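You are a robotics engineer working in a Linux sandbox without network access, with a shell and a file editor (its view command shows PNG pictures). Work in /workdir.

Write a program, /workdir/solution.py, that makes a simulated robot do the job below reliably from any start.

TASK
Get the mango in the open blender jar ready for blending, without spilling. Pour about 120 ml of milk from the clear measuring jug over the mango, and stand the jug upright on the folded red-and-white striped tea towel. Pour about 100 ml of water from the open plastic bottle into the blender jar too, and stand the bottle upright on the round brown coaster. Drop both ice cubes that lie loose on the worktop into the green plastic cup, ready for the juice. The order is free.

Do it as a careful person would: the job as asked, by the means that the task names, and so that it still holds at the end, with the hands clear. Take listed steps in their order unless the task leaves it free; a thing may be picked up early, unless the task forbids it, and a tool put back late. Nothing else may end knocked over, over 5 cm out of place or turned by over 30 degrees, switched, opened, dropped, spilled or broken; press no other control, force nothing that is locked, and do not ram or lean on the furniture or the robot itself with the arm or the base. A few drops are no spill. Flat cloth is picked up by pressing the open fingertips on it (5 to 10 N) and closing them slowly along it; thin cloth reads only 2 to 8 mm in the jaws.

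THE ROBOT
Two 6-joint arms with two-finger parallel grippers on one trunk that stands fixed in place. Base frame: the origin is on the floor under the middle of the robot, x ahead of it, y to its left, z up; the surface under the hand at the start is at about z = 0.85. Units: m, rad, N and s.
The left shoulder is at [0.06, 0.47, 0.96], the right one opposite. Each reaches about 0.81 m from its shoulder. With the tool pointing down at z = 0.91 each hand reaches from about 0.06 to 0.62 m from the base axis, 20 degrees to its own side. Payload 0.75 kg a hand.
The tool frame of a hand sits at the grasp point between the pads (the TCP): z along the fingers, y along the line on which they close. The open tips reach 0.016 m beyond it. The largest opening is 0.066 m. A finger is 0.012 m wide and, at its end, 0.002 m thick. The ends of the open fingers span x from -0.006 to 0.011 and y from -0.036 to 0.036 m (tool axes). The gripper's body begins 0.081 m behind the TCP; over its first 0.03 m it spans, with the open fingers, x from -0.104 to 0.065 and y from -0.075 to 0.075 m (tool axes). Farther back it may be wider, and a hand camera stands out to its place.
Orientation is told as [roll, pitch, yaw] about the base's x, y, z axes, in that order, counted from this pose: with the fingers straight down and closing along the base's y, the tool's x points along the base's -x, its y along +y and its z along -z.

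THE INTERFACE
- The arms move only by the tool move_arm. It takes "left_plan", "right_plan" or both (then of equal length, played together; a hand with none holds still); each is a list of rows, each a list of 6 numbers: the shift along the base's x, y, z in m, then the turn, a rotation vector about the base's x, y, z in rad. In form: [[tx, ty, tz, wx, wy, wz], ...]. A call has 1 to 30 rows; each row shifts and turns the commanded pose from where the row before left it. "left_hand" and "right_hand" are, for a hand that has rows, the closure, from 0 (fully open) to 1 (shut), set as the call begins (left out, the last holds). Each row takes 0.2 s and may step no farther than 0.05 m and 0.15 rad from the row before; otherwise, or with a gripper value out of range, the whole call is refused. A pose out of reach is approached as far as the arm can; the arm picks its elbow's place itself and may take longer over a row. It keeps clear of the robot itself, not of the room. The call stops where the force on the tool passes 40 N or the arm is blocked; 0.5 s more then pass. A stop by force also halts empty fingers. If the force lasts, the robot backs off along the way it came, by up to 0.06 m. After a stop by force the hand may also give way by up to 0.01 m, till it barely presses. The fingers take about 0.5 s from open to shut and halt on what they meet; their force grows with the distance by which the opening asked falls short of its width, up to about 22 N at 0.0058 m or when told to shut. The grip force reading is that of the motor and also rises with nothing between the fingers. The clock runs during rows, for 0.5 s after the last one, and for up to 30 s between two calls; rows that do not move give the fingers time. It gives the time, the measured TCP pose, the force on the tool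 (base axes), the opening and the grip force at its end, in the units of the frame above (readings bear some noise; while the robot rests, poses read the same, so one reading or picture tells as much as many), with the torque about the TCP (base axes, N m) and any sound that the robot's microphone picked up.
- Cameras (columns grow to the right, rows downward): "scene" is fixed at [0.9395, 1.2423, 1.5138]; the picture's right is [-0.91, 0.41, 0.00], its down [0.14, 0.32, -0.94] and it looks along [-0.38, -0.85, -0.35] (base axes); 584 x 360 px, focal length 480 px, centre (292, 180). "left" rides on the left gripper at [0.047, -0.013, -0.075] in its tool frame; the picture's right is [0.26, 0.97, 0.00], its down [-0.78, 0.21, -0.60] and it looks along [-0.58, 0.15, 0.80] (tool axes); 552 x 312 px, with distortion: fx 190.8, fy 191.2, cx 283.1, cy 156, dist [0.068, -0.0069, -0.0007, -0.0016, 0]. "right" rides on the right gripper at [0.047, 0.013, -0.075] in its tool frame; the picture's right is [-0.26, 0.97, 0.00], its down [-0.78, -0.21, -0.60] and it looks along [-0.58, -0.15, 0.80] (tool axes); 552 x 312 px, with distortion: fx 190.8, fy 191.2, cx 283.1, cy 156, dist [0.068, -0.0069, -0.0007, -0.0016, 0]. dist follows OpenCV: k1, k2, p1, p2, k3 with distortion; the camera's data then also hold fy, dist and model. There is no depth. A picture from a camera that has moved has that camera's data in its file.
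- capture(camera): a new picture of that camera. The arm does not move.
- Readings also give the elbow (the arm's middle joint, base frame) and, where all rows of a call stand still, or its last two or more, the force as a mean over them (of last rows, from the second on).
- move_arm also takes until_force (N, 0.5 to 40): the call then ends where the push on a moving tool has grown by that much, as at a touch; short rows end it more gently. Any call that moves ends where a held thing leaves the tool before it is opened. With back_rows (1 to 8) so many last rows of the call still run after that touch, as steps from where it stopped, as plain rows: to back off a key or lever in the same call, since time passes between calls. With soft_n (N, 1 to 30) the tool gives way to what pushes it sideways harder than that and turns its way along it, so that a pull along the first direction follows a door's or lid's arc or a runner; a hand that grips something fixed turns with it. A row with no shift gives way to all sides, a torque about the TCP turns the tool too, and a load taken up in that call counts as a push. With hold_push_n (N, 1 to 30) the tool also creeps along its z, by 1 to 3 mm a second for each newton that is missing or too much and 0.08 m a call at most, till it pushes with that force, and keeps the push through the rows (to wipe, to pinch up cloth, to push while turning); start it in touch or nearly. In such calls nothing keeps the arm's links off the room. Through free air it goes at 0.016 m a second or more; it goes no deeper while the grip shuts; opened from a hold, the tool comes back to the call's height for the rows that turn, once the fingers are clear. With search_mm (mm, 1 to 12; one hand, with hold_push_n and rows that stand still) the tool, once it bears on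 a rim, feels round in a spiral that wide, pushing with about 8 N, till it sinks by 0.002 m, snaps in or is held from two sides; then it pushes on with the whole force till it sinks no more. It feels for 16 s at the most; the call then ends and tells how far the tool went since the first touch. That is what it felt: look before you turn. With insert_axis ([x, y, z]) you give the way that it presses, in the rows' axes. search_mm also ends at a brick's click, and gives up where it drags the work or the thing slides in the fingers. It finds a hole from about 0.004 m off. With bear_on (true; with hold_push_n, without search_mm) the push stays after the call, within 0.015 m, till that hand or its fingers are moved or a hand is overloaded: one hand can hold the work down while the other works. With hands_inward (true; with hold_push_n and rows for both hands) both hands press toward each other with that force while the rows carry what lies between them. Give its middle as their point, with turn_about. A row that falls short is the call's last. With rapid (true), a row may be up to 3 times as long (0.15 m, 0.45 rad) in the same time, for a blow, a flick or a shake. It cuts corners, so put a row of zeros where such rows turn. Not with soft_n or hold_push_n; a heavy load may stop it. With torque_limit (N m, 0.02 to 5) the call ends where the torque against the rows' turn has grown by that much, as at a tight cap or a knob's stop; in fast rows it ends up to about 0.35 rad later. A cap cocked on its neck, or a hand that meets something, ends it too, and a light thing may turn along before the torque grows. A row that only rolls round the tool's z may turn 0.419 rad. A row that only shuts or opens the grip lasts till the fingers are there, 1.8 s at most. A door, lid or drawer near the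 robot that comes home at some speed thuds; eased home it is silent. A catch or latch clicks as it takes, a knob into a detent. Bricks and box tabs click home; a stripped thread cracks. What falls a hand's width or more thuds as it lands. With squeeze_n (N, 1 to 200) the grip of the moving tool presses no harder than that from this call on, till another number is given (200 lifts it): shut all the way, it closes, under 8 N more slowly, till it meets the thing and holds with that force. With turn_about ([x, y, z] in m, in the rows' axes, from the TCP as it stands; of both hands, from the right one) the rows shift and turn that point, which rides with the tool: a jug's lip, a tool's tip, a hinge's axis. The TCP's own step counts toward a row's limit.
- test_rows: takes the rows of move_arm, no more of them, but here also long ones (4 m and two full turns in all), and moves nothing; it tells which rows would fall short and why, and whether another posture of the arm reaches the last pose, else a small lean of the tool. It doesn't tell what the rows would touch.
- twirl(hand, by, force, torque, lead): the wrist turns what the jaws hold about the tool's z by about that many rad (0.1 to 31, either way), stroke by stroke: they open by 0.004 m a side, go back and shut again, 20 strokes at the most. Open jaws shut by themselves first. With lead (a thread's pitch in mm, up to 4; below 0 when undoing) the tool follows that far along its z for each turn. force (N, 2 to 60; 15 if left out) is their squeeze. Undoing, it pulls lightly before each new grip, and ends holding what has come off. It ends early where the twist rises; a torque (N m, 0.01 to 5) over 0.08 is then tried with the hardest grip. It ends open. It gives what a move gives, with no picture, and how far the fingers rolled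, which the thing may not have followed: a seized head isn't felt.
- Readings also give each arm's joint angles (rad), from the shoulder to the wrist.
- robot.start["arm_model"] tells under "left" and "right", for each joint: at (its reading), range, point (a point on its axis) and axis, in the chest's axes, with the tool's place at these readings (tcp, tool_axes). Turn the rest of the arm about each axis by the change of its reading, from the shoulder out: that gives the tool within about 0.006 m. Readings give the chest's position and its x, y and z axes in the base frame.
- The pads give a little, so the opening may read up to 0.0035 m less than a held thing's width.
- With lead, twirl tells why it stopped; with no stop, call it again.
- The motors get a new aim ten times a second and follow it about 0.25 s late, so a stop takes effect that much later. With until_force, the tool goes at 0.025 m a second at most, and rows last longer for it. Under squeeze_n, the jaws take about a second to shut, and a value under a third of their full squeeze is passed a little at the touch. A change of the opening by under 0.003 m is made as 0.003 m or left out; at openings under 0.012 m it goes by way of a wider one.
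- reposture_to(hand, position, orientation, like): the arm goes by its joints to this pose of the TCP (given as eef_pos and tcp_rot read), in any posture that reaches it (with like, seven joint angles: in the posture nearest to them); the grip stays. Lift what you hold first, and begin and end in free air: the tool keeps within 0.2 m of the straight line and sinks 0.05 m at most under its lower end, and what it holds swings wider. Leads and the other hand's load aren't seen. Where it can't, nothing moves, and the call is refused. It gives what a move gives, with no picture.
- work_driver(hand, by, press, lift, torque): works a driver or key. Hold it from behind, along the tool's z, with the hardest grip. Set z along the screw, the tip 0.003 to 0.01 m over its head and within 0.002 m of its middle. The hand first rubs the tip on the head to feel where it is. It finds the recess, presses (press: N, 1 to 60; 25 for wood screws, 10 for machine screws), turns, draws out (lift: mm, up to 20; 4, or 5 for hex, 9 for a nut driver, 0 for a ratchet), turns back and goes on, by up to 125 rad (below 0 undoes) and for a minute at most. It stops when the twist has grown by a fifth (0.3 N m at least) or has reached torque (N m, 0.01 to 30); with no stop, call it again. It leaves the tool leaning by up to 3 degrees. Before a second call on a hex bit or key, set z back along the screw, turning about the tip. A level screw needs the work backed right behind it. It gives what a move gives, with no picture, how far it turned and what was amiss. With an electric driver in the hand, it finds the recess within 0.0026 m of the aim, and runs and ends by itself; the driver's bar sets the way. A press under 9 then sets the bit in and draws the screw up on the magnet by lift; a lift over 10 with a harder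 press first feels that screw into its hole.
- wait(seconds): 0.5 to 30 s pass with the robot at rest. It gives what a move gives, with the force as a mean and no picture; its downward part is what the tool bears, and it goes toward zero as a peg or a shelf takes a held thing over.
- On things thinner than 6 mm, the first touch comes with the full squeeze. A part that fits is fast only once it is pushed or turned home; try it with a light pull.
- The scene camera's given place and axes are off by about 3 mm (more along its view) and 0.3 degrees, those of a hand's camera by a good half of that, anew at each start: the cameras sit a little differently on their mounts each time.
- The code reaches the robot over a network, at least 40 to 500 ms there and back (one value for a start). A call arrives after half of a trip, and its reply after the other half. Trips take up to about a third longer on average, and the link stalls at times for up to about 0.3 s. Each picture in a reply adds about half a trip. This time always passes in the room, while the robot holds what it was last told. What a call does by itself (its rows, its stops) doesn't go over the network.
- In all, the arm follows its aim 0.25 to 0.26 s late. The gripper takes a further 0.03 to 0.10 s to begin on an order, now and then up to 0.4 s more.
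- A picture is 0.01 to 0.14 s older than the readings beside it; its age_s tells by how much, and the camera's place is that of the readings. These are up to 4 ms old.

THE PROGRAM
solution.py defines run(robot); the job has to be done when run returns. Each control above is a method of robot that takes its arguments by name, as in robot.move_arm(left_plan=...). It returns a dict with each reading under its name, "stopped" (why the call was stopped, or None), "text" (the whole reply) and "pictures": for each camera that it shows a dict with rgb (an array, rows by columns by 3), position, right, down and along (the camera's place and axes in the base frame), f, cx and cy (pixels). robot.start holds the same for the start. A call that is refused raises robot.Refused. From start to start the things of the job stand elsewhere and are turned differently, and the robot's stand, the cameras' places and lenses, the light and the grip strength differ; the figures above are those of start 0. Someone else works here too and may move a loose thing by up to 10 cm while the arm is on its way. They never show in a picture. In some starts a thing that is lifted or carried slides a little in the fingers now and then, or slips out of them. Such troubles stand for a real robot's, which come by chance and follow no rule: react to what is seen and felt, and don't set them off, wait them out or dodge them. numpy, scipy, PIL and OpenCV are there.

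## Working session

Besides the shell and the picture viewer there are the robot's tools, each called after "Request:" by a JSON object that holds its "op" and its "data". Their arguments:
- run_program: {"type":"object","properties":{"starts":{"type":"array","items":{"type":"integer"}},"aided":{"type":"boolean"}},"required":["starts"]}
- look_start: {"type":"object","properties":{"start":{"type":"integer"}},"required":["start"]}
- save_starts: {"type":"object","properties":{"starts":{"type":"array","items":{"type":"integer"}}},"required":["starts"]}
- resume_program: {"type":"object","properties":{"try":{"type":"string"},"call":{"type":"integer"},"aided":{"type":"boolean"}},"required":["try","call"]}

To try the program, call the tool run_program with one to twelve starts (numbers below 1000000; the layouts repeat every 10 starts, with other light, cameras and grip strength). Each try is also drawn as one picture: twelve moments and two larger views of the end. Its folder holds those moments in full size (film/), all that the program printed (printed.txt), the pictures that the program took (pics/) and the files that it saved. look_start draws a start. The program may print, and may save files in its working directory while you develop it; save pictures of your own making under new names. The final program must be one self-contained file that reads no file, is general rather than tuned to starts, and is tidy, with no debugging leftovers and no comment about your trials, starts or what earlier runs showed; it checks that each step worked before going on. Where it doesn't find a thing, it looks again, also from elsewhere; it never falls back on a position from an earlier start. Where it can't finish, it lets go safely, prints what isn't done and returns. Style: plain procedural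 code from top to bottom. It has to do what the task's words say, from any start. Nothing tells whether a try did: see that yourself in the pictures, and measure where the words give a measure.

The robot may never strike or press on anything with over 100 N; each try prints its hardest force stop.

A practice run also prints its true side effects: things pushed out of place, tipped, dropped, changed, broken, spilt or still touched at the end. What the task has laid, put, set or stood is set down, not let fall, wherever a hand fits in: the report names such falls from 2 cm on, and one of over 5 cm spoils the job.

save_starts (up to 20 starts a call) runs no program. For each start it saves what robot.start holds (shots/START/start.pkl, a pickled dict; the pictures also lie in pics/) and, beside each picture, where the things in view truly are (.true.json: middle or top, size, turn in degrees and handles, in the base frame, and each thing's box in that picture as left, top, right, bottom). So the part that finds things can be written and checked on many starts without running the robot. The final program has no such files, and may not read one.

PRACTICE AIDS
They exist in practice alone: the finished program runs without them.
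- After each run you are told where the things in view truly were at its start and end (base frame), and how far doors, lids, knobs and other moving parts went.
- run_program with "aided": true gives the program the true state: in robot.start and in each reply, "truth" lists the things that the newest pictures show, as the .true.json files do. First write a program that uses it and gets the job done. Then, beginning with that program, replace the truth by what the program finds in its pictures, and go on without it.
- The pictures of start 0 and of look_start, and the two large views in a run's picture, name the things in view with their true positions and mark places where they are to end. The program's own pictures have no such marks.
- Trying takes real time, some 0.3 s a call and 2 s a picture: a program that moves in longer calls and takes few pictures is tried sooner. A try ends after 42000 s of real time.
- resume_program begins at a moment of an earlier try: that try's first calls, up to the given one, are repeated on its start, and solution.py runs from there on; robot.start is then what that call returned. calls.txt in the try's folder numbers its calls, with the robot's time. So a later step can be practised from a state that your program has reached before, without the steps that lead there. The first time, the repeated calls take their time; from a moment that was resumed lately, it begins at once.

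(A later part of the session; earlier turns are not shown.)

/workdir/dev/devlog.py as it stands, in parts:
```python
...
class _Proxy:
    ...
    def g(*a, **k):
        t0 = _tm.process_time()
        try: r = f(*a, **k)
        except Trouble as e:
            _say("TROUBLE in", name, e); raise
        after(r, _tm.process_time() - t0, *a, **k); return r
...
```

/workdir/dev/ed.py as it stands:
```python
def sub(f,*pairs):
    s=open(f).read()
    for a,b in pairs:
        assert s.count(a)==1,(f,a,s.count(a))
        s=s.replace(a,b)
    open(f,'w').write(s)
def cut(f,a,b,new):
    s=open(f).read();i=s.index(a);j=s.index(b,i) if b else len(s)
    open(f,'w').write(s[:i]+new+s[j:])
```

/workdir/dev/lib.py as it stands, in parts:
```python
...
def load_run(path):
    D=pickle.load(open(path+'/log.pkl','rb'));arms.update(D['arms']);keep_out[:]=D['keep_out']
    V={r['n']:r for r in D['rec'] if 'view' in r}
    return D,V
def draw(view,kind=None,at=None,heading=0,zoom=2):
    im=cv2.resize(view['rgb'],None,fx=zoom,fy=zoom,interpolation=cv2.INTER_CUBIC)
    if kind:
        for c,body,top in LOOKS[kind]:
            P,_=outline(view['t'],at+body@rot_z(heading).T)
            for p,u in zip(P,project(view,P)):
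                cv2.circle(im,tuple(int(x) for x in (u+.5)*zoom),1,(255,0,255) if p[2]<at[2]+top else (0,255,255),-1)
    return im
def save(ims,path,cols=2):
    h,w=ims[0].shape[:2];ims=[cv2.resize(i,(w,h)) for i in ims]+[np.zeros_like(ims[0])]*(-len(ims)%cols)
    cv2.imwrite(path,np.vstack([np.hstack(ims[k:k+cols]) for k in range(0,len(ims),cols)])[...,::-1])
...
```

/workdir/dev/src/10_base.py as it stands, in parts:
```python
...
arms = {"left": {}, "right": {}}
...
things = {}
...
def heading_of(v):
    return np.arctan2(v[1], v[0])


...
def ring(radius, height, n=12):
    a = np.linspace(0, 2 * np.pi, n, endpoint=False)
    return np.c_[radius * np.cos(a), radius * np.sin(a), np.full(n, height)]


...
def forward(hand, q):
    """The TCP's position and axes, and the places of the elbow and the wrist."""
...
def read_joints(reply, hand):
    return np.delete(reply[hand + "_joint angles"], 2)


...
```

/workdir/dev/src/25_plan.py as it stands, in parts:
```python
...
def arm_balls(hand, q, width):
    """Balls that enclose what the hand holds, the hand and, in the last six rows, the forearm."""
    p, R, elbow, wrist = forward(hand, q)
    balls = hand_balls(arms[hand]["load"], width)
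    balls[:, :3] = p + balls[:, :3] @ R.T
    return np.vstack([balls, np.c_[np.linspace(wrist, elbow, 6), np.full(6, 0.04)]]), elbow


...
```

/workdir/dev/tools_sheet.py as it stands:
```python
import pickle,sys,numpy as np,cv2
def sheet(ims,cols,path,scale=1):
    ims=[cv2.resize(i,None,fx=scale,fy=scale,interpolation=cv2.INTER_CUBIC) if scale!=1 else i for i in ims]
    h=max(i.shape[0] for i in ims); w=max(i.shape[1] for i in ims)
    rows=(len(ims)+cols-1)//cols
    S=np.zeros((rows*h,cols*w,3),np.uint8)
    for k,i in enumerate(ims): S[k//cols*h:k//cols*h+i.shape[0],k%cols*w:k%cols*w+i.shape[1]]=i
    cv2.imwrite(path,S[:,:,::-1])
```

View /tmp/o.png

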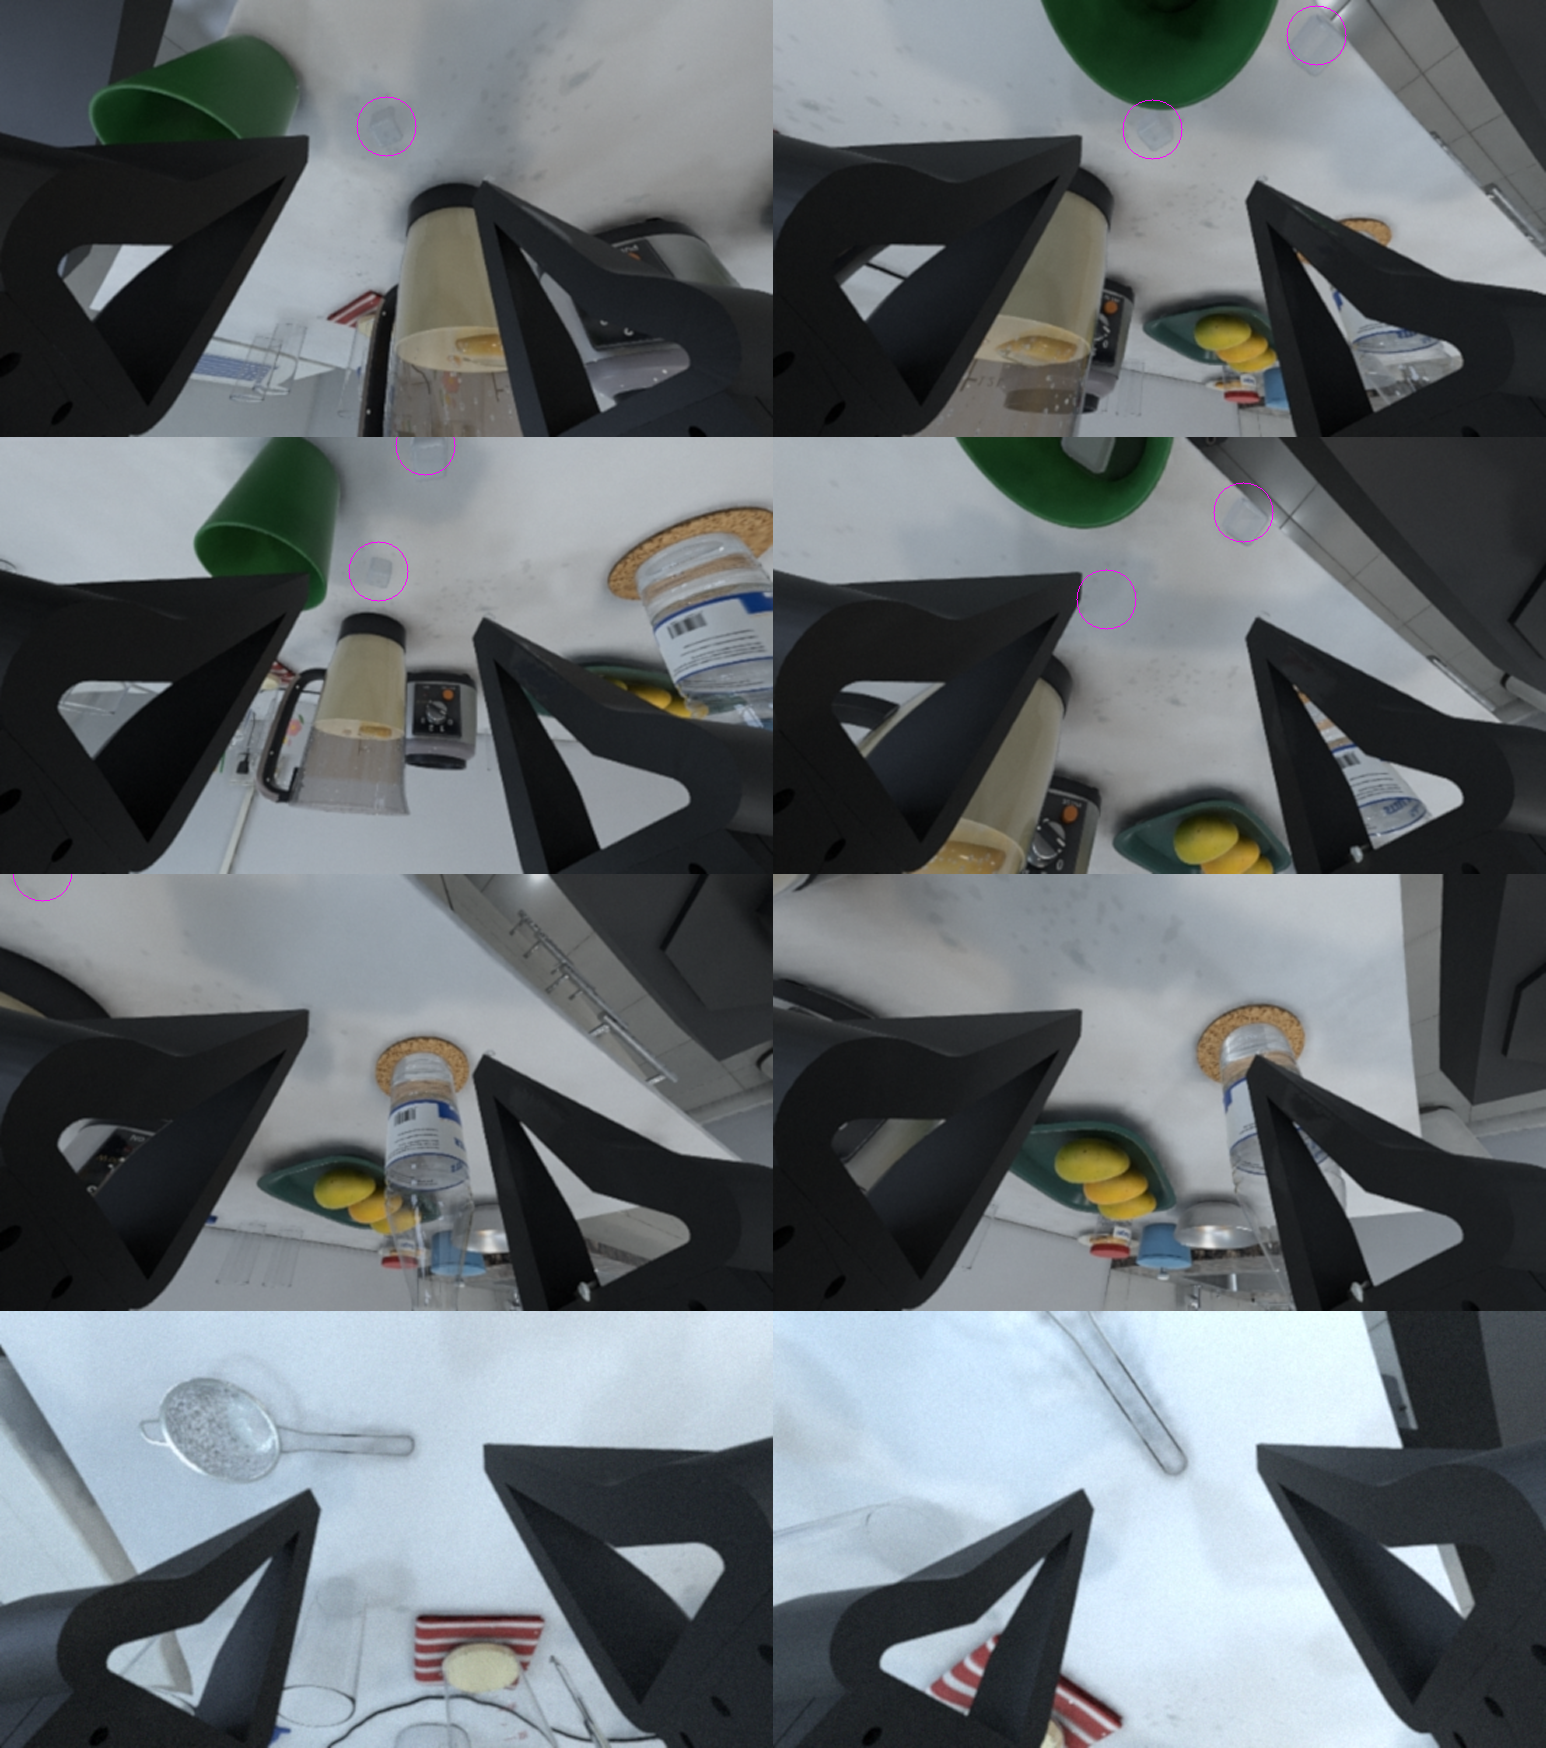

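```bash
cd /workdir; export OMP_NUM_THREADS=1 OPENBLAS_NUM_THREADS=1
cat > /tmp/v1.py <<'E'
exec(open('/workdir/dev/lib.py').read())
D,V=load_run(f'/workdir/runs/019_start15')
things.update(V[267]['things'])
R={r['n']:r for r in D['rec']}
print({k:t['at'] for k,t in things.items()})
for h in arms: arms[h]['load']=None
for n in range(266,276):
    r=R[n]['reply']
    if 'right_joint angles' not in r: continue
    q=read_joints(r,'right')+arms['right']['error'][:6];p,Rm=forward('right',q)[:2];b=arm_balls('right',q,.046)[0]
    c=things['cup']['at'];g=np.hypot(np.maximum(np.linalg.norm(b[:,:2]-c[:2],axis=1)-.037,0),np.maximum(b[:,2]-.951,0))-b[:,3]
    P=(c+ring(.036,.1,72)-p)@Rm
    k=np.argmin(np.abs(P[:,1]))
    print(n,R[n]['call'],p,'pitch %.0f'%np.degrees(np.arcsin(-Rm[2,2])),'head %.0f'%np.degrees(heading_of(Rm[:,2])),'gap %.3f ball %d'%(g.min(),g.argmin()))
    if n in(268,269):print((P[::6]*1000).round().astype(int).tolist())
save([draw(V[267]['view'],'cup',things['cup']['at'],zoom=1.4),draw(V[265]['view'],'cup',things['cup']['at'],zoom=1.4)],'/tmp/o.png')
D,V=load_run(f'/workdir/runs/019_start11');print([(r['n'],r['reply'].get('right_grip_width')) for r in D['rec'] if 303<r['n']<308])
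v=V[200 if 200 in V else 195]['view']
E
python3 /tmp/v1.py; ls runs/019_start15/film
```

```text
{'jar': array([0.4782, 0.005 , 0.85  ]), 'cup': array([ 0.268 , -0.0907,  0.85  ]), 'coaster': array([0.3807, 0.2963, 0.85  ]), 'towel': array([ 0.635, -0.22 ,  0.85 ]), 'bottle': array([0.3834, 0.2977, 0.856 ]), 'jug': array([ 0.641, -0.228,  0.865]), 'ice cube 1': array([ 0.3824, -0.0331,  0.85  ])}
266 reposture_to [ 0.3538 -0.0546  0.9348] pitch 72 head 19 gap 0.000 ball 5
268 move_arm [ 0.3549 -0.0538  0.9327] pitch 72 head 19 gap -0.002 ball 5
[[46, 29, -35], [31, 40, -35], [23, 56, -37], [23, 74, -42], [33, 89, -48], [50, 97, -53], [68, 95, -56], [83, 84, -57], [92, 68, -54], [91, 50, -49], [81, 35, -44], [65, 28, -38]]
269 move_arm [ 0.3694 -0.0364  0.9251] pitch 70 head 23 gap 0.012 ball 5
[[64, 33, -52], [49, 44, -51], [41, 60, -53], [42, 78, -58], [52, 93, -65], [68, 100, -71], [86, 97, -75], [101, 87, -76], [109, 70, -73], [108, 52, -68], [98, 38, -62], [82, 31, -56]]
270 move_arm [ 0.366  -0.0375  0.8915] pitch 72 head 17 gap 0.000 ball 19
271 move_arm [ 0.3653 -0.0385  0.8907] pitch 73 head 16 gap -0.000 ball 19
272 move_arm [ 0.3664 -0.0387  0.8968] pitch 72 head 18 gap 0.002 ball 19
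273 move_arm [ 0.3799 -0.0319  0.8927] pitch 69 head 24 gap 0.010 ball 19
274 move_arm [ 0.3793 -0.0335  0.8743] pitch 71 head 21 gap 0.009 ball 18
275 move_arm [ 0.3793 -0.0327  0.8748] pitch 71 head 21 gap 0.010 ball 18
[(304, 0.0461), (305, 0.0173), (306, 0.0173), (307, 0.0173)]
00_0s.png
01_24s.png
02_50s.png
03_84s.png
04_113s.png
05_143s.png
06_181s.png
07_229s.png
08_287s.png
09_375s.png
10_465s.png
11_556s.png
```

```bash
cd /workdir && wc -l dev/src/*.py && ls runs | tail -30
```

```text
  208 dev/src/10_base.py
  137 dev/src/20_calib.py
  180 dev/src/25_plan.py
   81 dev/src/30_motion.py
  216 dev/src/40_see.py
  140 dev/src/60_options.py
  262 dev/src/70_skills.py
   92 dev/src/90_main.py
 1316 total
004_start6
004_start7
004_start8
004_start9
005_start7
006_start7
007_start7
008_start7
009_start7
010_start7
011_start7
012_start7
013_start7
014_start7
015_start7
016_start2
016_start7
017_start2
017_start7
018_start2
018_start7
019_start10
019_start11
019_start12
019_start13
019_start14
019_start15
019_start16
019_start18
019_start19
```

```bash
cd /workdir/dev/src && cat 10_base.py 20_calib.py 25_plan.py
```

```text
from contextlib import suppress
from itertools import count, product

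import cv2
import numpy as np
from scipy import ndimage
from scipy.linalg import block_diag
from scipy.optimize import least_squares
from scipy.sparse.csgraph import dijkstra
from scipy.spatial.distance import cdist
from scipy.spatial.transform import Rotation

TABLE = 0.85
UP = np.array([0.0, 0.0, 1.0])
SIDE = {"left": -1, "right": 1}
OTHER = {"left": "right", "right": "left"}
OPEN = 0.066
HAND_DOWN = np.diag([-1.0, 1.0, -1.0])
JOINT_LOW = np.array([-3.05, -1.81, 0.035, -3.05, -1.83, -3.05])
JOINT_HIGH = np.array([3.05, 1.22, 3.10, 3.05, 2.19, 3.05])
WRIST_TO_TCP = 0.1997

# What is known of each arm: its commanded pose, its joints, its camera's mount and their errors.
arms = {"left": {}, "right": {}}
# Where the things of the job stand: the middle of the foot and the heading of each.
things = {}
# Boxes over the parts of the worktop that the job doesn't use, each as its lowest and its highest corner.
keep_out = []

# Outlines as rows of height and radius.
JAR = np.array([[0, 0.049], [0.035, 0.050], [0.105, 0.056], [0.226, 0.0615]])
JUG = np.array([[0, 0.050], [0.145, 0.0595]])
BOTTLE = np.array([[0, 0.031], [0.135, 0.032], [0.165, 0.024], [0.19, 0.0135], [0.213, 0.0135]])
CUP = np.array([[0, 0.027], [0.1, 0.036]])
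HEIGHT = {"coaster": 0.006, "towel": 0.015, "cup": 0.1, "jar": 0.226, "jug": 0.145, "bottle": 0.213, "ice": 0.023}
FOOT = {"coaster": 0.05, "towel": 0.08, "cup": 0.03, "jar": 0.05, "jug": 0.05, "bottle": 0.032, "ice": 0.012}
# For what is picked up: the opening on the way in, the squeeze, and the least and greatest width of a good hold.
HOLDS = {"bottle": (OPEN, 200, 0.044, 0.064), "jug": (0.038, 200, 0.004, 0.014), "ice": (0.046, 11, 0.017, 0.029)}


class Trouble(Exception):
    """A step that did not work."""


def kind_of(name):
    return name.split()[0]


def cubes():
    return [name for name in things if kind_of(name) == "ice"]


def held():
    return [arm["load"]["name"] for arm in arms.values() if arm["load"]]


# ---------------------------------------------------------------- geometry and kinematics

def rot_y(a):
    c, s = np.cos(a), np.sin(a)
    return np.array([[c, 0, s], [0, 1.0, 0], [-s, 0, c]])


def rot_z(a):
    c, s = np.cos(a), np.sin(a)
    return np.array([[c, -s, 0], [s, c, 0], [0, 0, 1.0]])


def turn(vector):
    return cv2.Rodrigues(np.asarray(vector, float))[0]


def turn_vector(R):
    return Rotation.from_matrix(R).as_rotvec()


def from_rpy(rpy):
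    return Rotation.from_euler("xyz", rpy).as_matrix() @ HAND_DOWN


def to_rpy(R):
    return Rotation.from_matrix(R @ HAND_DOWN.T).as_euler("xyz")


def level(heading):
    return np.array([np.cos(heading), np.sin(heading), 0.0])


def heading_of(v):
    return np.arctan2(v[1], v[0])


def tool_axes(heading, pitch):
    """The tool's axes when it points this way, this far below the level, and closes on a level line."""
    return rot_z(heading) @ rot_y(pitch + np.pi / 2)


def unit(v):
    return v / np.linalg.norm(v, axis=-1, keepdims=True)


def wrap(a):
    return (a + np.pi) % (2 * np.pi) - np.pi


def ring(radius, height, n=12):
    a = np.linspace(0, 2 * np.pi, n, endpoint=False)
    return np.c_[radius * np.cos(a), radius * np.sin(a), np.full(n, height)]


def shoulder(hand):
    return np.array([0.06, -0.47 * SIDE[hand], 0.96])


def forward(hand, q):
    """The TCP's position and axes, and the places of the elbow and the wrist."""
    s = SIDE[hand]
    waist = rot_z(s * q[0])
    elbow = shoulder(hand) + waist @ rot_y(q[1]) @ [0.06, 0, 0.3]
    forearm = waist @ rot_y(q[1] + q[2])
    wrist = elbow + 0.3 * forearm[:, 2]
    R = forearm @ rot_z(s * q[3]) @ rot_y(q[4]) @ rot_z(s * q[5])
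    return wrist + WRIST_TO_TCP * R[:, 2], R, elbow, wrist


def solutions(hand, p, R):
    """The joints that put the TCP at this pose: one set for each bend of the wrist, or none if it is too far."""
    s = SIDE[hand]
    d = p - WRIST_TO_TCP * R[:, 2] - shoulder(hand)
    upper, crank = np.hypot(0.06, 0.3), np.arctan2(0.06, 0.3)
    cosine = (d @ d - upper ** 2 - 0.09) / (0.6 * upper)
    if abs(cosine) > 1:
        return []
    bend = np.arccos(cosine)
    q0 = np.arctan2(d[1], d[0])
    q1 = np.arctan2(np.hypot(d[0], d[1]), d[2]) - np.arctan2(0.3 * np.sin(bend), upper + 0.3 * cosine) - crank
    M = (rot_z(q0) @ rot_y(q1 + bend + crank)).T @ R
    return [np.array([s * q0, q1, bend + crank, s * np.arctan2(g * M[1, 2], g * M[0, 2]),
                      g * np.arccos(np.clip(M[2, 2], -1, 1)), s * np.arctan2(g * M[2, 1], -g * M[2, 0])])
            for g in (1, -1)]


def inverse(hand, p, R, near):
    return min(solutions(hand, p, R), key=lambda q: np.abs(q - near).sum(), default=None)


def read_joints(reply, hand):
    return np.delete(reply[hand + "_joint angles"], 2)


# ---------------------------------------------------------------- cameras

def make_view(picture, hand=None):
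    """A picture with its lens and its place. A hand's view also keeps the joint readings."""
    R = Rotation.from_matrix(np.array([picture[k] for k in ("right", "down", "along")]).T).as_matrix()
    view = {"rgb": np.asarray(picture["rgb"]), "R": R, "t": np.array(picture["position"], float), "hand": hand,
            "K": np.array([[picture["f"], 0, picture["cx"]], [0, picture.get("fy", picture["f"]), picture["cy"]],
                           [0, 0, 1]]) - [[0, 0, 0.5], [0, 0, 0.5], [0, 0, 0]],
            "dist": np.array(picture.get("dist", np.zeros(5)), float)}
    if hand and "mount" in arms[hand]:
        offset, axes = arms[hand]["mount"]
        view["q"] = inverse(hand, view["t"] - R @ axes.T @ offset, R @ axes.T, arms[hand]["q"])
        view["R"], view["t"] = camera_pose(hand, view["q"], arms[hand]["error"])
    return view


def camera_pose(hand, q, error):
    """Where a hand's camera truly is; error holds six joint offsets and the mount's shift and turn."""
    p, R = forward(hand, q + error[:6])[:2]
    offset, axes = arms[hand]["mount"]
    return R @ turn(error[9:]) @ axes, p + R @ (offset + error[6:9])


def project(view, points):
    """Pixels of points; those beside or behind the camera land far outside the picture."""
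    c = (np.asarray(points, float) - view["t"]) @ view["R"]
    ahead = c[..., 2] > 0.42 * np.linalg.norm(c, axis=-1)
    depth = np.where(ahead, c[..., 2], 1.0)
    x, y = c[..., 0] / depth, c[..., 1] / depth
    k1, k2, p1, p2, k3 = view["dist"]
    r2 = x * x + y * y
    gain = 1 + r2 * (k1 + r2 * (k2 + r2 * k3))
    K = view["K"]
    u = K[0, 0] * (x * gain + 2 * p1 * x * y + p2 * (r2 + 2 * x * x)) + K[0, 2]
    v = K[1, 1] * (y * gain + p1 * (r2 + 2 * y * y) + 2 * p2 * x * y) + K[1, 2]
    return np.where(ahead[..., None], np.stack([u, v], -1), -1000.0)


def undistort(view, pixels):
    pixels = np.asarray(pixels, float).reshape(-1, 1, 2)
    flat = cv2.undistortPointsIter(pixels, view["K"], view["dist"], None, None, (3, 30, 1e-8)).reshape(-1, 2)
    return np.c_[flat, np.ones(len(flat))]


def at_height(view, pixels, z):
    """Where the rays through these pixels meet the level plane at height z."""
    rays = undistort(view, pixels) @ view["R"].T
    return view["t"] + rays * ((z - view["t"][2]) / np.minimum(rays[:, 2], -1e-3))[:, None]


def set_up_arm(start, hand):
    p, R = np.array(start[hand + "_eef_pos"]), from_rpy(start[hand + "_tcp_rot"])
    view = make_view(start["pictures"][hand])
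    q = read_joints(start, hand)
    arms[hand].update(q=q, home=q, width=OPEN, load=None, error=np.zeros(12),
                      mount=(R.T @ (view["t"] - p), R.T @ view["R"]))


# ---------------------------------------------------------------- finding the arms' errors

ERROR_SPREAD = np.tile(np.r_[np.radians([3, 1, 1, 4, 3, 3]), [0.0015] * 3, np.radians([0.2] * 3)], 2)


def finger_mask(views):
    """The pixels that the open fingers cover: dark in nearly all views of one hand."""
    grey = np.array([v["rgb"].mean(2) for v in views])
    grey /= np.percentile(grey, 85, axis=(1, 2), keepdims=True)
    dark = cv2.morphologyEx((np.percentile(grey, 70, axis=0) < 0.55).astype(np.uint8), cv2.MORPH_OPEN, np.ones((3, 3)))
    patches = ndimage.label(dark)[0]
    return (dark > 0) & (np.bincount(patches.ravel())[patches] > 5000)


def features(view):
    free = ~ndimage.binary_dilation(arms[view["hand"]]["fingers"], iterations=6)
    sift = cv2.SIFT_create(contrastThreshold=0.012, edgeThreshold=8, enable_precise_upscale=True)
    keys, codes = sift.detectAndCompute(cv2.cvtColor(view["rgb"], cv2.COLOR_RGB2GRAY), free.astype(np.uint8))
    small = np.array([k.size < 12 for k in keys])
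    codes = codes[small]
    return undistort(view, np.array([k.pt for k in keys])[small]), np.sqrt(codes / codes.sum(1, keepdims=True))


def match_features(found):
    """Rows of view, view, feature, feature for mutual and distinct best matches."""
    rows = []
    for a in range(len(found)):
        for b in range(a):
            alike = found[a][1] @ found[b][1].T
            i, j = np.arange(len(alike)), alike.argmax(1)
            second, best = np.sqrt(np.maximum(2 - 2 * np.sort(alike, 1)[:, -2:].T, 0))
            good = (alike.argmax(0)[j] == i) & (best < 0.8 * second)
            rows += [(a, b, m, n) for m, n in zip(i[good], j[good])]
    return np.array(rows)


def camera_poses(views, errors):
    poses = [camera_pose(v["hand"], v["q"], errors[:12] if v["hand"] == "left" else errors[12:]) for v in views]
    return np.array([R for R, _ in poses]), np.array([t for _, t in poses])


def ray_gaps(R, t, a, b, ray_a, ray_b):
    """By what angle matched rays miss each other."""
    u, v = unit(np.einsum("nij,nj->ni", R[a], ray_a)), unit(np.einsum("nij,nj->ni", R[b], ray_b))
    nu, nv = np.cross(t[b] - t[a], u), np.cross(t[b] - t[a], v)
    return (nu * v).sum(1) / np.sqrt((nu ** 2).sum(1) + (nv ** 2).sum(1) + 1e-12)


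def make_tracks(found, matches, R, t, tolerance):
    """Chains matches into points in space; gives the points and rows of view, point, x, y."""
    groups = {}
    for a, b, i, j in matches:
        joined = groups.get((a, i), {(a, i)}) | groups.get((b, j), {(b, j)})
        groups.update(dict.fromkeys(joined, joined))
    points, seen = [], []
    for group in {id(g): sorted(g) for g in groups.values()}.values():
        cams = np.array([a for a, _ in group])
        rays = np.array([found[a][0][i] for a, i in group])
        d = unit(np.einsum("nij,nj->ni", R[cams], rays))
        weight = np.ones(len(d))
        for _ in range(4):
            across = (np.eye(3) - d[:, :, None] * d[:, None]) * weight[:, None, None]
            point = np.linalg.solve(across.sum(0) + 1e-9 * np.eye(3), np.einsum("nij,nj->i", across, t[cams]))
            miss = np.linalg.norm(unit(point - t[cams]) - d, axis=1)
            weight = 1 / (1 + (miss / tolerance) ** 2)
        good = miss < tolerance
        if len(set(cams[good])) >= 2 and good.mean() > 0.6 and 0.1 < np.linalg.norm(point - t[cams[0]]) < 2.5:
            seen += [(a, len(points), ray[0], ray[1]) for a, ray in zip(cams[good], rays[good])]
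            points.append(point)
    return np.array(points), np.array(seen)


def adjust_bundle(views, errors, points, seen, heights):
    """Refines the arms' errors together with the points; heights is NaN for a point at no known height."""
    cams, ids = seen[:, 0].astype(int), seen[:, 1].astype(int)
    n, known = len(views), np.isfinite(heights)
    play = np.zeros((n, 6))
    play_spread = np.tile([0.0004] * 3 + [0.001] * 3, n)
    prior = np.diag(np.r_[ERROR_SPREAD, play_spread] ** -2.0)
    for _ in range(12):
        R, t = camera_poses(views, errors)
        moved = [camera_poses(views, errors + step) for step in 1e-5 * np.eye(24)]
        effect = np.array([np.c_[t2 - t, turn_vector(R2 @ R.transpose(0, 2, 1))].ravel() / 1e-5 for R2, t2 in moved])
        effect = np.c_[effect.T, np.eye(6 * n)]
        R, t = Rotation.from_rotvec(play[:, 3:]).as_matrix() @ R, t + play[:, :3]
        arm = points[ids] - t[cams]
        c = np.einsum("nji,nj->ni", R[cams], arm)
        miss = c[:, :2] / c[:, 2:] - seen[:, 2:]
        weight = 1 / (0.003 ** 2 + (miss ** 2).sum(1))
        lens = np.zeros((len(c), 2, 3))
        lens[:, 0, 0] = lens[:, 1, 1] = 1 / c[:, 2]
        lens[:, :, 2] = -c[:, :2] / c[:, 2:] ** 2
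        by_point = lens @ R[cams].transpose(0, 2, 1)
        by_camera = np.concatenate([-by_point, np.cross(by_point, arm[:, None])], 2)
        both = np.concatenate([by_camera, by_point, miss[:, :, None]], 2)
        products = weight[:, None, None] * both.transpose(0, 2, 1) @ both
        of_camera, of_point, mixed = np.zeros((n, 10, 10)), np.zeros((len(points), 10, 10)), np.zeros((n, len(points), 6, 3))
        np.add.at(of_camera, cams, products)
        np.add.at(of_point, ids, products)
        np.add.at(mixed, (cams, ids), products[:, :6, 6:9])
        above = points[known, 2] - heights[known]
        pull = 1 / (0.003 ** 2 + above ** 2)
        of_point[known, 8, 8] += pull
        of_point[known, 8, 9] += pull * above
        spread = np.linalg.inv(of_point[:, 6:9, 6:9] + np.eye(3))
        reduced = np.einsum("apij,pjk->aipk", mixed, spread).reshape(6 * n, -1)
        mixed = mixed.transpose(0, 2, 1, 3).reshape(6 * n, -1)
        normal = block_diag(*of_camera[:, :6, :6]) - reduced @ mixed.T
        slope = of_camera[:, :6, 9].ravel() - reduced @ of_point[:, 6:9, 9].ravel()
        step = -np.linalg.solve(effect.T @ normal @ effect + prior, effect.T @ slope + prior @ np.r_[errors, play.ravel()])
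        errors, play = errors + step[:24], play + step[24:].reshape(n, 6)
        points = points - np.einsum("pij,pj->pi", spread, of_point[:, 6:9, 9] + (mixed.T @ effect @ step).reshape(-1, 3))
    return errors, points, np.linalg.norm(miss, axis=1)


def calibrate(views):
    """Finds both arms' errors from features that their views share, and corrects the views' places."""
    for hand in arms:
        arms[hand]["fingers"] = finger_mask([v for v in views if v["hand"] == hand])
    found = [features(v) for v in views]
    matches = match_features(found)
    pairs = (matches[:, 0], matches[:, 1], np.array([found[a][0][i] for a, _, i, _ in matches]),
             np.array([found[b][0][j] for _, b, _, j in matches]))
    errors = np.zeros(24)
    for scale in (0.04, 0.015, 0.005):
        errors = least_squares(lambda e: np.r_[ray_gaps(*camera_poses(views, e), *pairs) / scale, e / ERROR_SPREAD],
                               errors, loss="cauchy", x_scale=ERROR_SPREAD, max_nfev=10).x
    for tolerance in (0.012, 0.006):
        R, t = camera_poses(views, errors)
        points, seen = make_tracks(found, matches[np.abs(ray_gaps(R, t, *pairs)) < tolerance], R, t, tolerance)
        errors, points, miss = adjust_bundle(views, errors, points, seen, known_heights(views, points, seen))
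    arms["left"]["error"], arms["right"]["error"] = errors[:12], errors[12:]
    for view in views:
        view["R"], view["t"] = camera_pose(view["hand"], view["q"], arms[view["hand"]]["error"])
    return points, seen, miss


# ---------------------------------------------------------------- keeping clear

# Balls (x, y, z, radius) in the tool's axes; those of a finger are counted from its pad.
FINGER_BALLS = np.array([[0.002, 0.003, 0.010, 0.007], [0.002, 0.007, -0.005, 0.011], [-0.008, 0.012, -0.025, 0.012],
                         [0.010, 0.012, -0.025, 0.012], [-0.017, 0.016, -0.046, 0.015], [0.019, 0.016, -0.046, 0.015],
                         [0, 0.018, -0.066, 0.02]])
HAND_BALLS = np.array([[0, y, -0.09, 0.027] for y in (-0.06, -0.03, 0, 0.03, 0.06)]
                      + [[0.052, 0, -0.08, 0.024], [-0.082, 0, -0.118, 0.036], [-0.045, 0, -0.12, 0.025],
                         [0, 0, -0.13, 0.042], [0, 0, -0.17, 0.042]])

# Upright posts that enclose each thing, as rows of distance along its heading, radius and height.
POSTS = {"jar": [[0, 0.062, 0.232], [0.075, 0.015, 0.22], [0.1, 0.016, 0.22]],
         "jug": [[0, 0.06, 0.146], [0.058, 0.014, 0.146], [-0.075, 0.014, 0.136], [-0.094, 0.014, 0.136]],
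         "bottle": [[0, 0.033, 0.15], [0, 0.025, 0.18], [0, 0.016, 0.214]],
         "cup": [[0, 0.037, 0.101]],
         "ice": [[0, 0.016, 0.024]]}


def true_joints(hand):
    return arms[hand]["q"] + arms[hand]["error"][:6]


def tool_pose(hand):
    return forward(hand, true_joints(hand))[:2]


def hand_balls(load, width):
    finger = FINGER_BALLS + [0, width / 2, 0, 0]
    return np.vstack([load["skin"] if load else np.zeros((0, 4)), finger, finger * [1, -1, 1, 1], HAND_BALLS])


def arm_balls(hand, q, width):
    """Balls that enclose what the hand holds, the hand and, in the last six rows, the forearm."""
    p, R, elbow, wrist = forward(hand, q)
    balls = hand_balls(arms[hand]["load"], width)
    balls[:, :3] = p + balls[:, :3] @ R.T
    return np.vstack([balls, np.c_[np.linspace(wrist, elbow, 6), np.full(6, 0.04)]]), elbow


def surroundings(hand, but=None):
    """All that this arm has to keep clear of."""
    posts = [[*shoulder(h)[:2], 0.07, shoulder(h)[2]] for h in arms]
    for name, thing in things.items():
        if name != but and name not in held():
            posts += [[*(thing["at"] + along * level(thing["heading"]))[:2], radius, thing["at"][2] + height]
                      for along, radius, height in POSTS.get(kind_of(name), [])]
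    other = OTHER[hand]
    return {"posts": np.array(posts), "balls": arm_balls(other, true_joints(other), arms[other]["width"])[0]}


def clearance(hand, q, room, width):
    """The smallest gap between the arm with its load and the room; the worktop itself may be touched."""
    balls, elbow = arm_balls(hand, q, width)
    c, posts = balls[:, :3], room["posts"]
    beside, above = cdist(c[:, :2], posts[:, :2]) - posts[:, 2], c[:, 2:] - posts[:, 3]
    gaps = np.hypot(np.maximum(beside, 0), np.maximum(above, 0)) + np.minimum(np.maximum(beside, above), 0)
    gaps = np.minimum(gaps.min(1), (cdist(c, room["balls"][:, :3]) - room["balls"][:, 3]).min(1) - 0.015)
    gaps[:-6] = np.minimum(gaps[:-6], cdist(c[:-6], np.linspace(shoulder(hand), elbow, 6)).min(1) - 0.035)
    for low, high in keep_out:
        outside = np.maximum(low - c, c - high)
        gaps = np.minimum(gaps, np.linalg.norm(np.maximum(outside, 0), axis=1) + np.minimum(outside.max(1), 0))
    return (np.minimum(gaps, c[:, 2] - TABLE + 0.03) - balls[:, 3]).min()


def eased(n):
    """n fractions up to 1 that start and end slowly."""
    return 0.5 - 0.5 * np.cos(np.pi * np.arange(1, n + 1) / n)


def between(start, end, f):
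    return start[0] + f * (end[0] - start[0]), turn(f * turn_vector(end[1] @ start[1].T)) @ start[1]


def line(start, end, step=0.03, swing=0.09):
    """Poses along a straight line, at most this far apart."""
    far, spin = np.linalg.norm(end[0] - start[0]), np.linalg.norm(turn_vector(end[1] @ start[1].T))
    return [between(start, end, f) for f in eased(int(np.ceil(1.57 * max(far / step, spin / swing, 0.1))))]


def in_range(hand, q):
    read = q - arms[hand]["error"][:6]
    return (read > JOINT_LOW).all() and (read < JOINT_HIGH).all()


def joint_path(hand, poses, q):
    """The joints along these poses, or None where the arm can't follow them."""
    path = []
    for pose in poses:
        new = inverse(hand, *pose, q)
        if new is None or np.abs(new - q).max() > 0.6 or not in_range(hand, new):
            return None
        path.append(new)
        q = new
    return path


def awkwardness(hand, path):
    """Grows near the joints' limits, a straight wrist and a stretched or folded elbow."""
    read = np.array(path) - arms[hand]["error"][:6]
    spare = np.minimum(read - JOINT_LOW, JOINT_HIGH - read).min()
    bend, elbow = np.abs(read[:, 4]).min(), read[:, 2]
    return (3 * max(0.25 - spare, 0) + 3 * max(0.45 - bend, 0) + 30 * max(0.25 - bend, 0)
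            + 2 * max(1.05 - elbow.min(), 0) + max(elbow.max() - 2.4, 0) + 0.05 * np.abs(read[:, [3, 5]]).max())


def choose(hand, options, room, width, least=0.006):
    """Ranks options, each with a cost and poses to pass in straight lines, by cost, comfort and clearance."""
    able = []
    for option in options:
        firsts = [q for q in solutions(hand, *option["poses"][0]) if in_range(hand, q)]
        if firsts and all(solutions(hand, *pose) for pose in option["poses"]):
            poses = [pose for a, b in zip(option["poses"], option["poses"][1:]) for pose in line(a, b, 0.04, 0.12)]
            for path in filter(None, (joint_path(hand, option["poses"][:1] + poses, q) for q in firsts)):
                detour = 0.08 * np.abs(path[0] - true_joints(hand)).sum()
                able.append(dict(option, path=path, cost=option["cost"] + awkwardness(hand, path) + detour))
    ranked = []
    for option in sorted(able, key=lambda o: o["cost"]):
        if sum(o["cost"] < option["cost"] for o in ranked) >= 6:
            break
        gap = min(clearance(hand, q, room, width) for q in option["path"])
        if gap > least:
            ranked.append(dict(option, gap=gap, cost=option["cost"] + 40 * max(0.03 - gap, 0)))
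    return sorted(ranked, key=lambda o: o["cost"])


def hop_is_safe(hand, a, b, room, margin):
    """Whether turning all joints evenly from a to b stays clear, near the straight line and, with a vessel, upright."""
    start, end, load = forward(hand, a)[0], forward(hand, b)[0], arms[hand]["load"]
    steps = np.linspace(0, 1, int(np.abs((b - a) * [2, 2, 1.5, 1, 1, 1]).max() / 0.08) + 3)[1:-1]
    for f in sorted(steps, key=lambda f: abs(f - 0.5)):
        q = a + f * (b - a)
        p, R = forward(hand, q)[:2]
        if p[2] < min(start[2], end[2]) - 0.025 or np.linalg.norm(p - start - f * (end - start)) > 0.12:
            return False
        if load and load["liquid"] and (R @ load["axes"])[2, 2] < np.cos(0.3):
            return False
        if clearance(hand, q, room, arms[hand]["width"]) < margin:
            return False
    return True


def waypoints(hand, a, b):
    """Postures above the line from a to b, and some with a nearly straight wrist, where its bend can change sides."""
    start, end = forward(hand, a)[:2], forward(hand, b)[:2]
    points = [np.array([waist, lean, 1.9 - lean, roll, bend, -roll]) for waist, lean, roll, bend in
              product(np.linspace(a[0], b[0], 3), (-0.6, -0.25, 0.1), (-1.4, 0, 1.4), (-0.25, 0.25))]
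    for f, lift, out, spin in product(np.linspace(0, 1, 5), (0, 0.07, 0.15, 0.25), (-0.1, 0, 0.1), (-0.6, 0, 0.6)):
        if out == 0 or spin == 0:
            p, R = between(start, end, f)
            points += solutions(hand, p + lift * UP + out * level(heading_of(p - shoulder(hand))), rot_z(spin) @ R)
    return [q for q in points if in_range(hand, q) and q[2] > 0.7 and abs(q[4]) > 0.2]


def find_route(hand, goal):
    """Joint postures that lead safely from here to the goal, or None."""
    room, width = surroundings(hand), arms[hand]["width"]
    nodes = [true_joints(hand), goal]
    margins = [min(0.03, clearance(hand, q, room, width) - 0.003) for q in nodes]
    if hop_is_safe(hand, *nodes, room, min(margins)):
        return [goal]
    nodes += [q for q in waypoints(hand, *nodes) if clearance(hand, q, room, width) > 0.035]
    margins += [0.03] * (len(nodes) - 2)
    cost = 0.6 + cdist(*[np.array(nodes) * [2, 2, 1.5, 0.6, 0.8, 0.5]] * 2) ** 1.5
    checked = set()
    for _ in range(2000):
        before, route = dijkstra(cost, indices=0, return_predecessors=True)[1], [1]
        while route[0] > 0:
            route.insert(0, before[route[0]])
        if route[0] < 0:
            break
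        for i, j in set(zip(route, route[1:])) - checked:
            if not hop_is_safe(hand, nodes[i], nodes[j], room, min(margins[i], margins[j])):
                cost[i, j] = np.inf
                break
            checked.add((i, j))
        else:
            return [nodes[i] for i in route[1:]]
    return None
```

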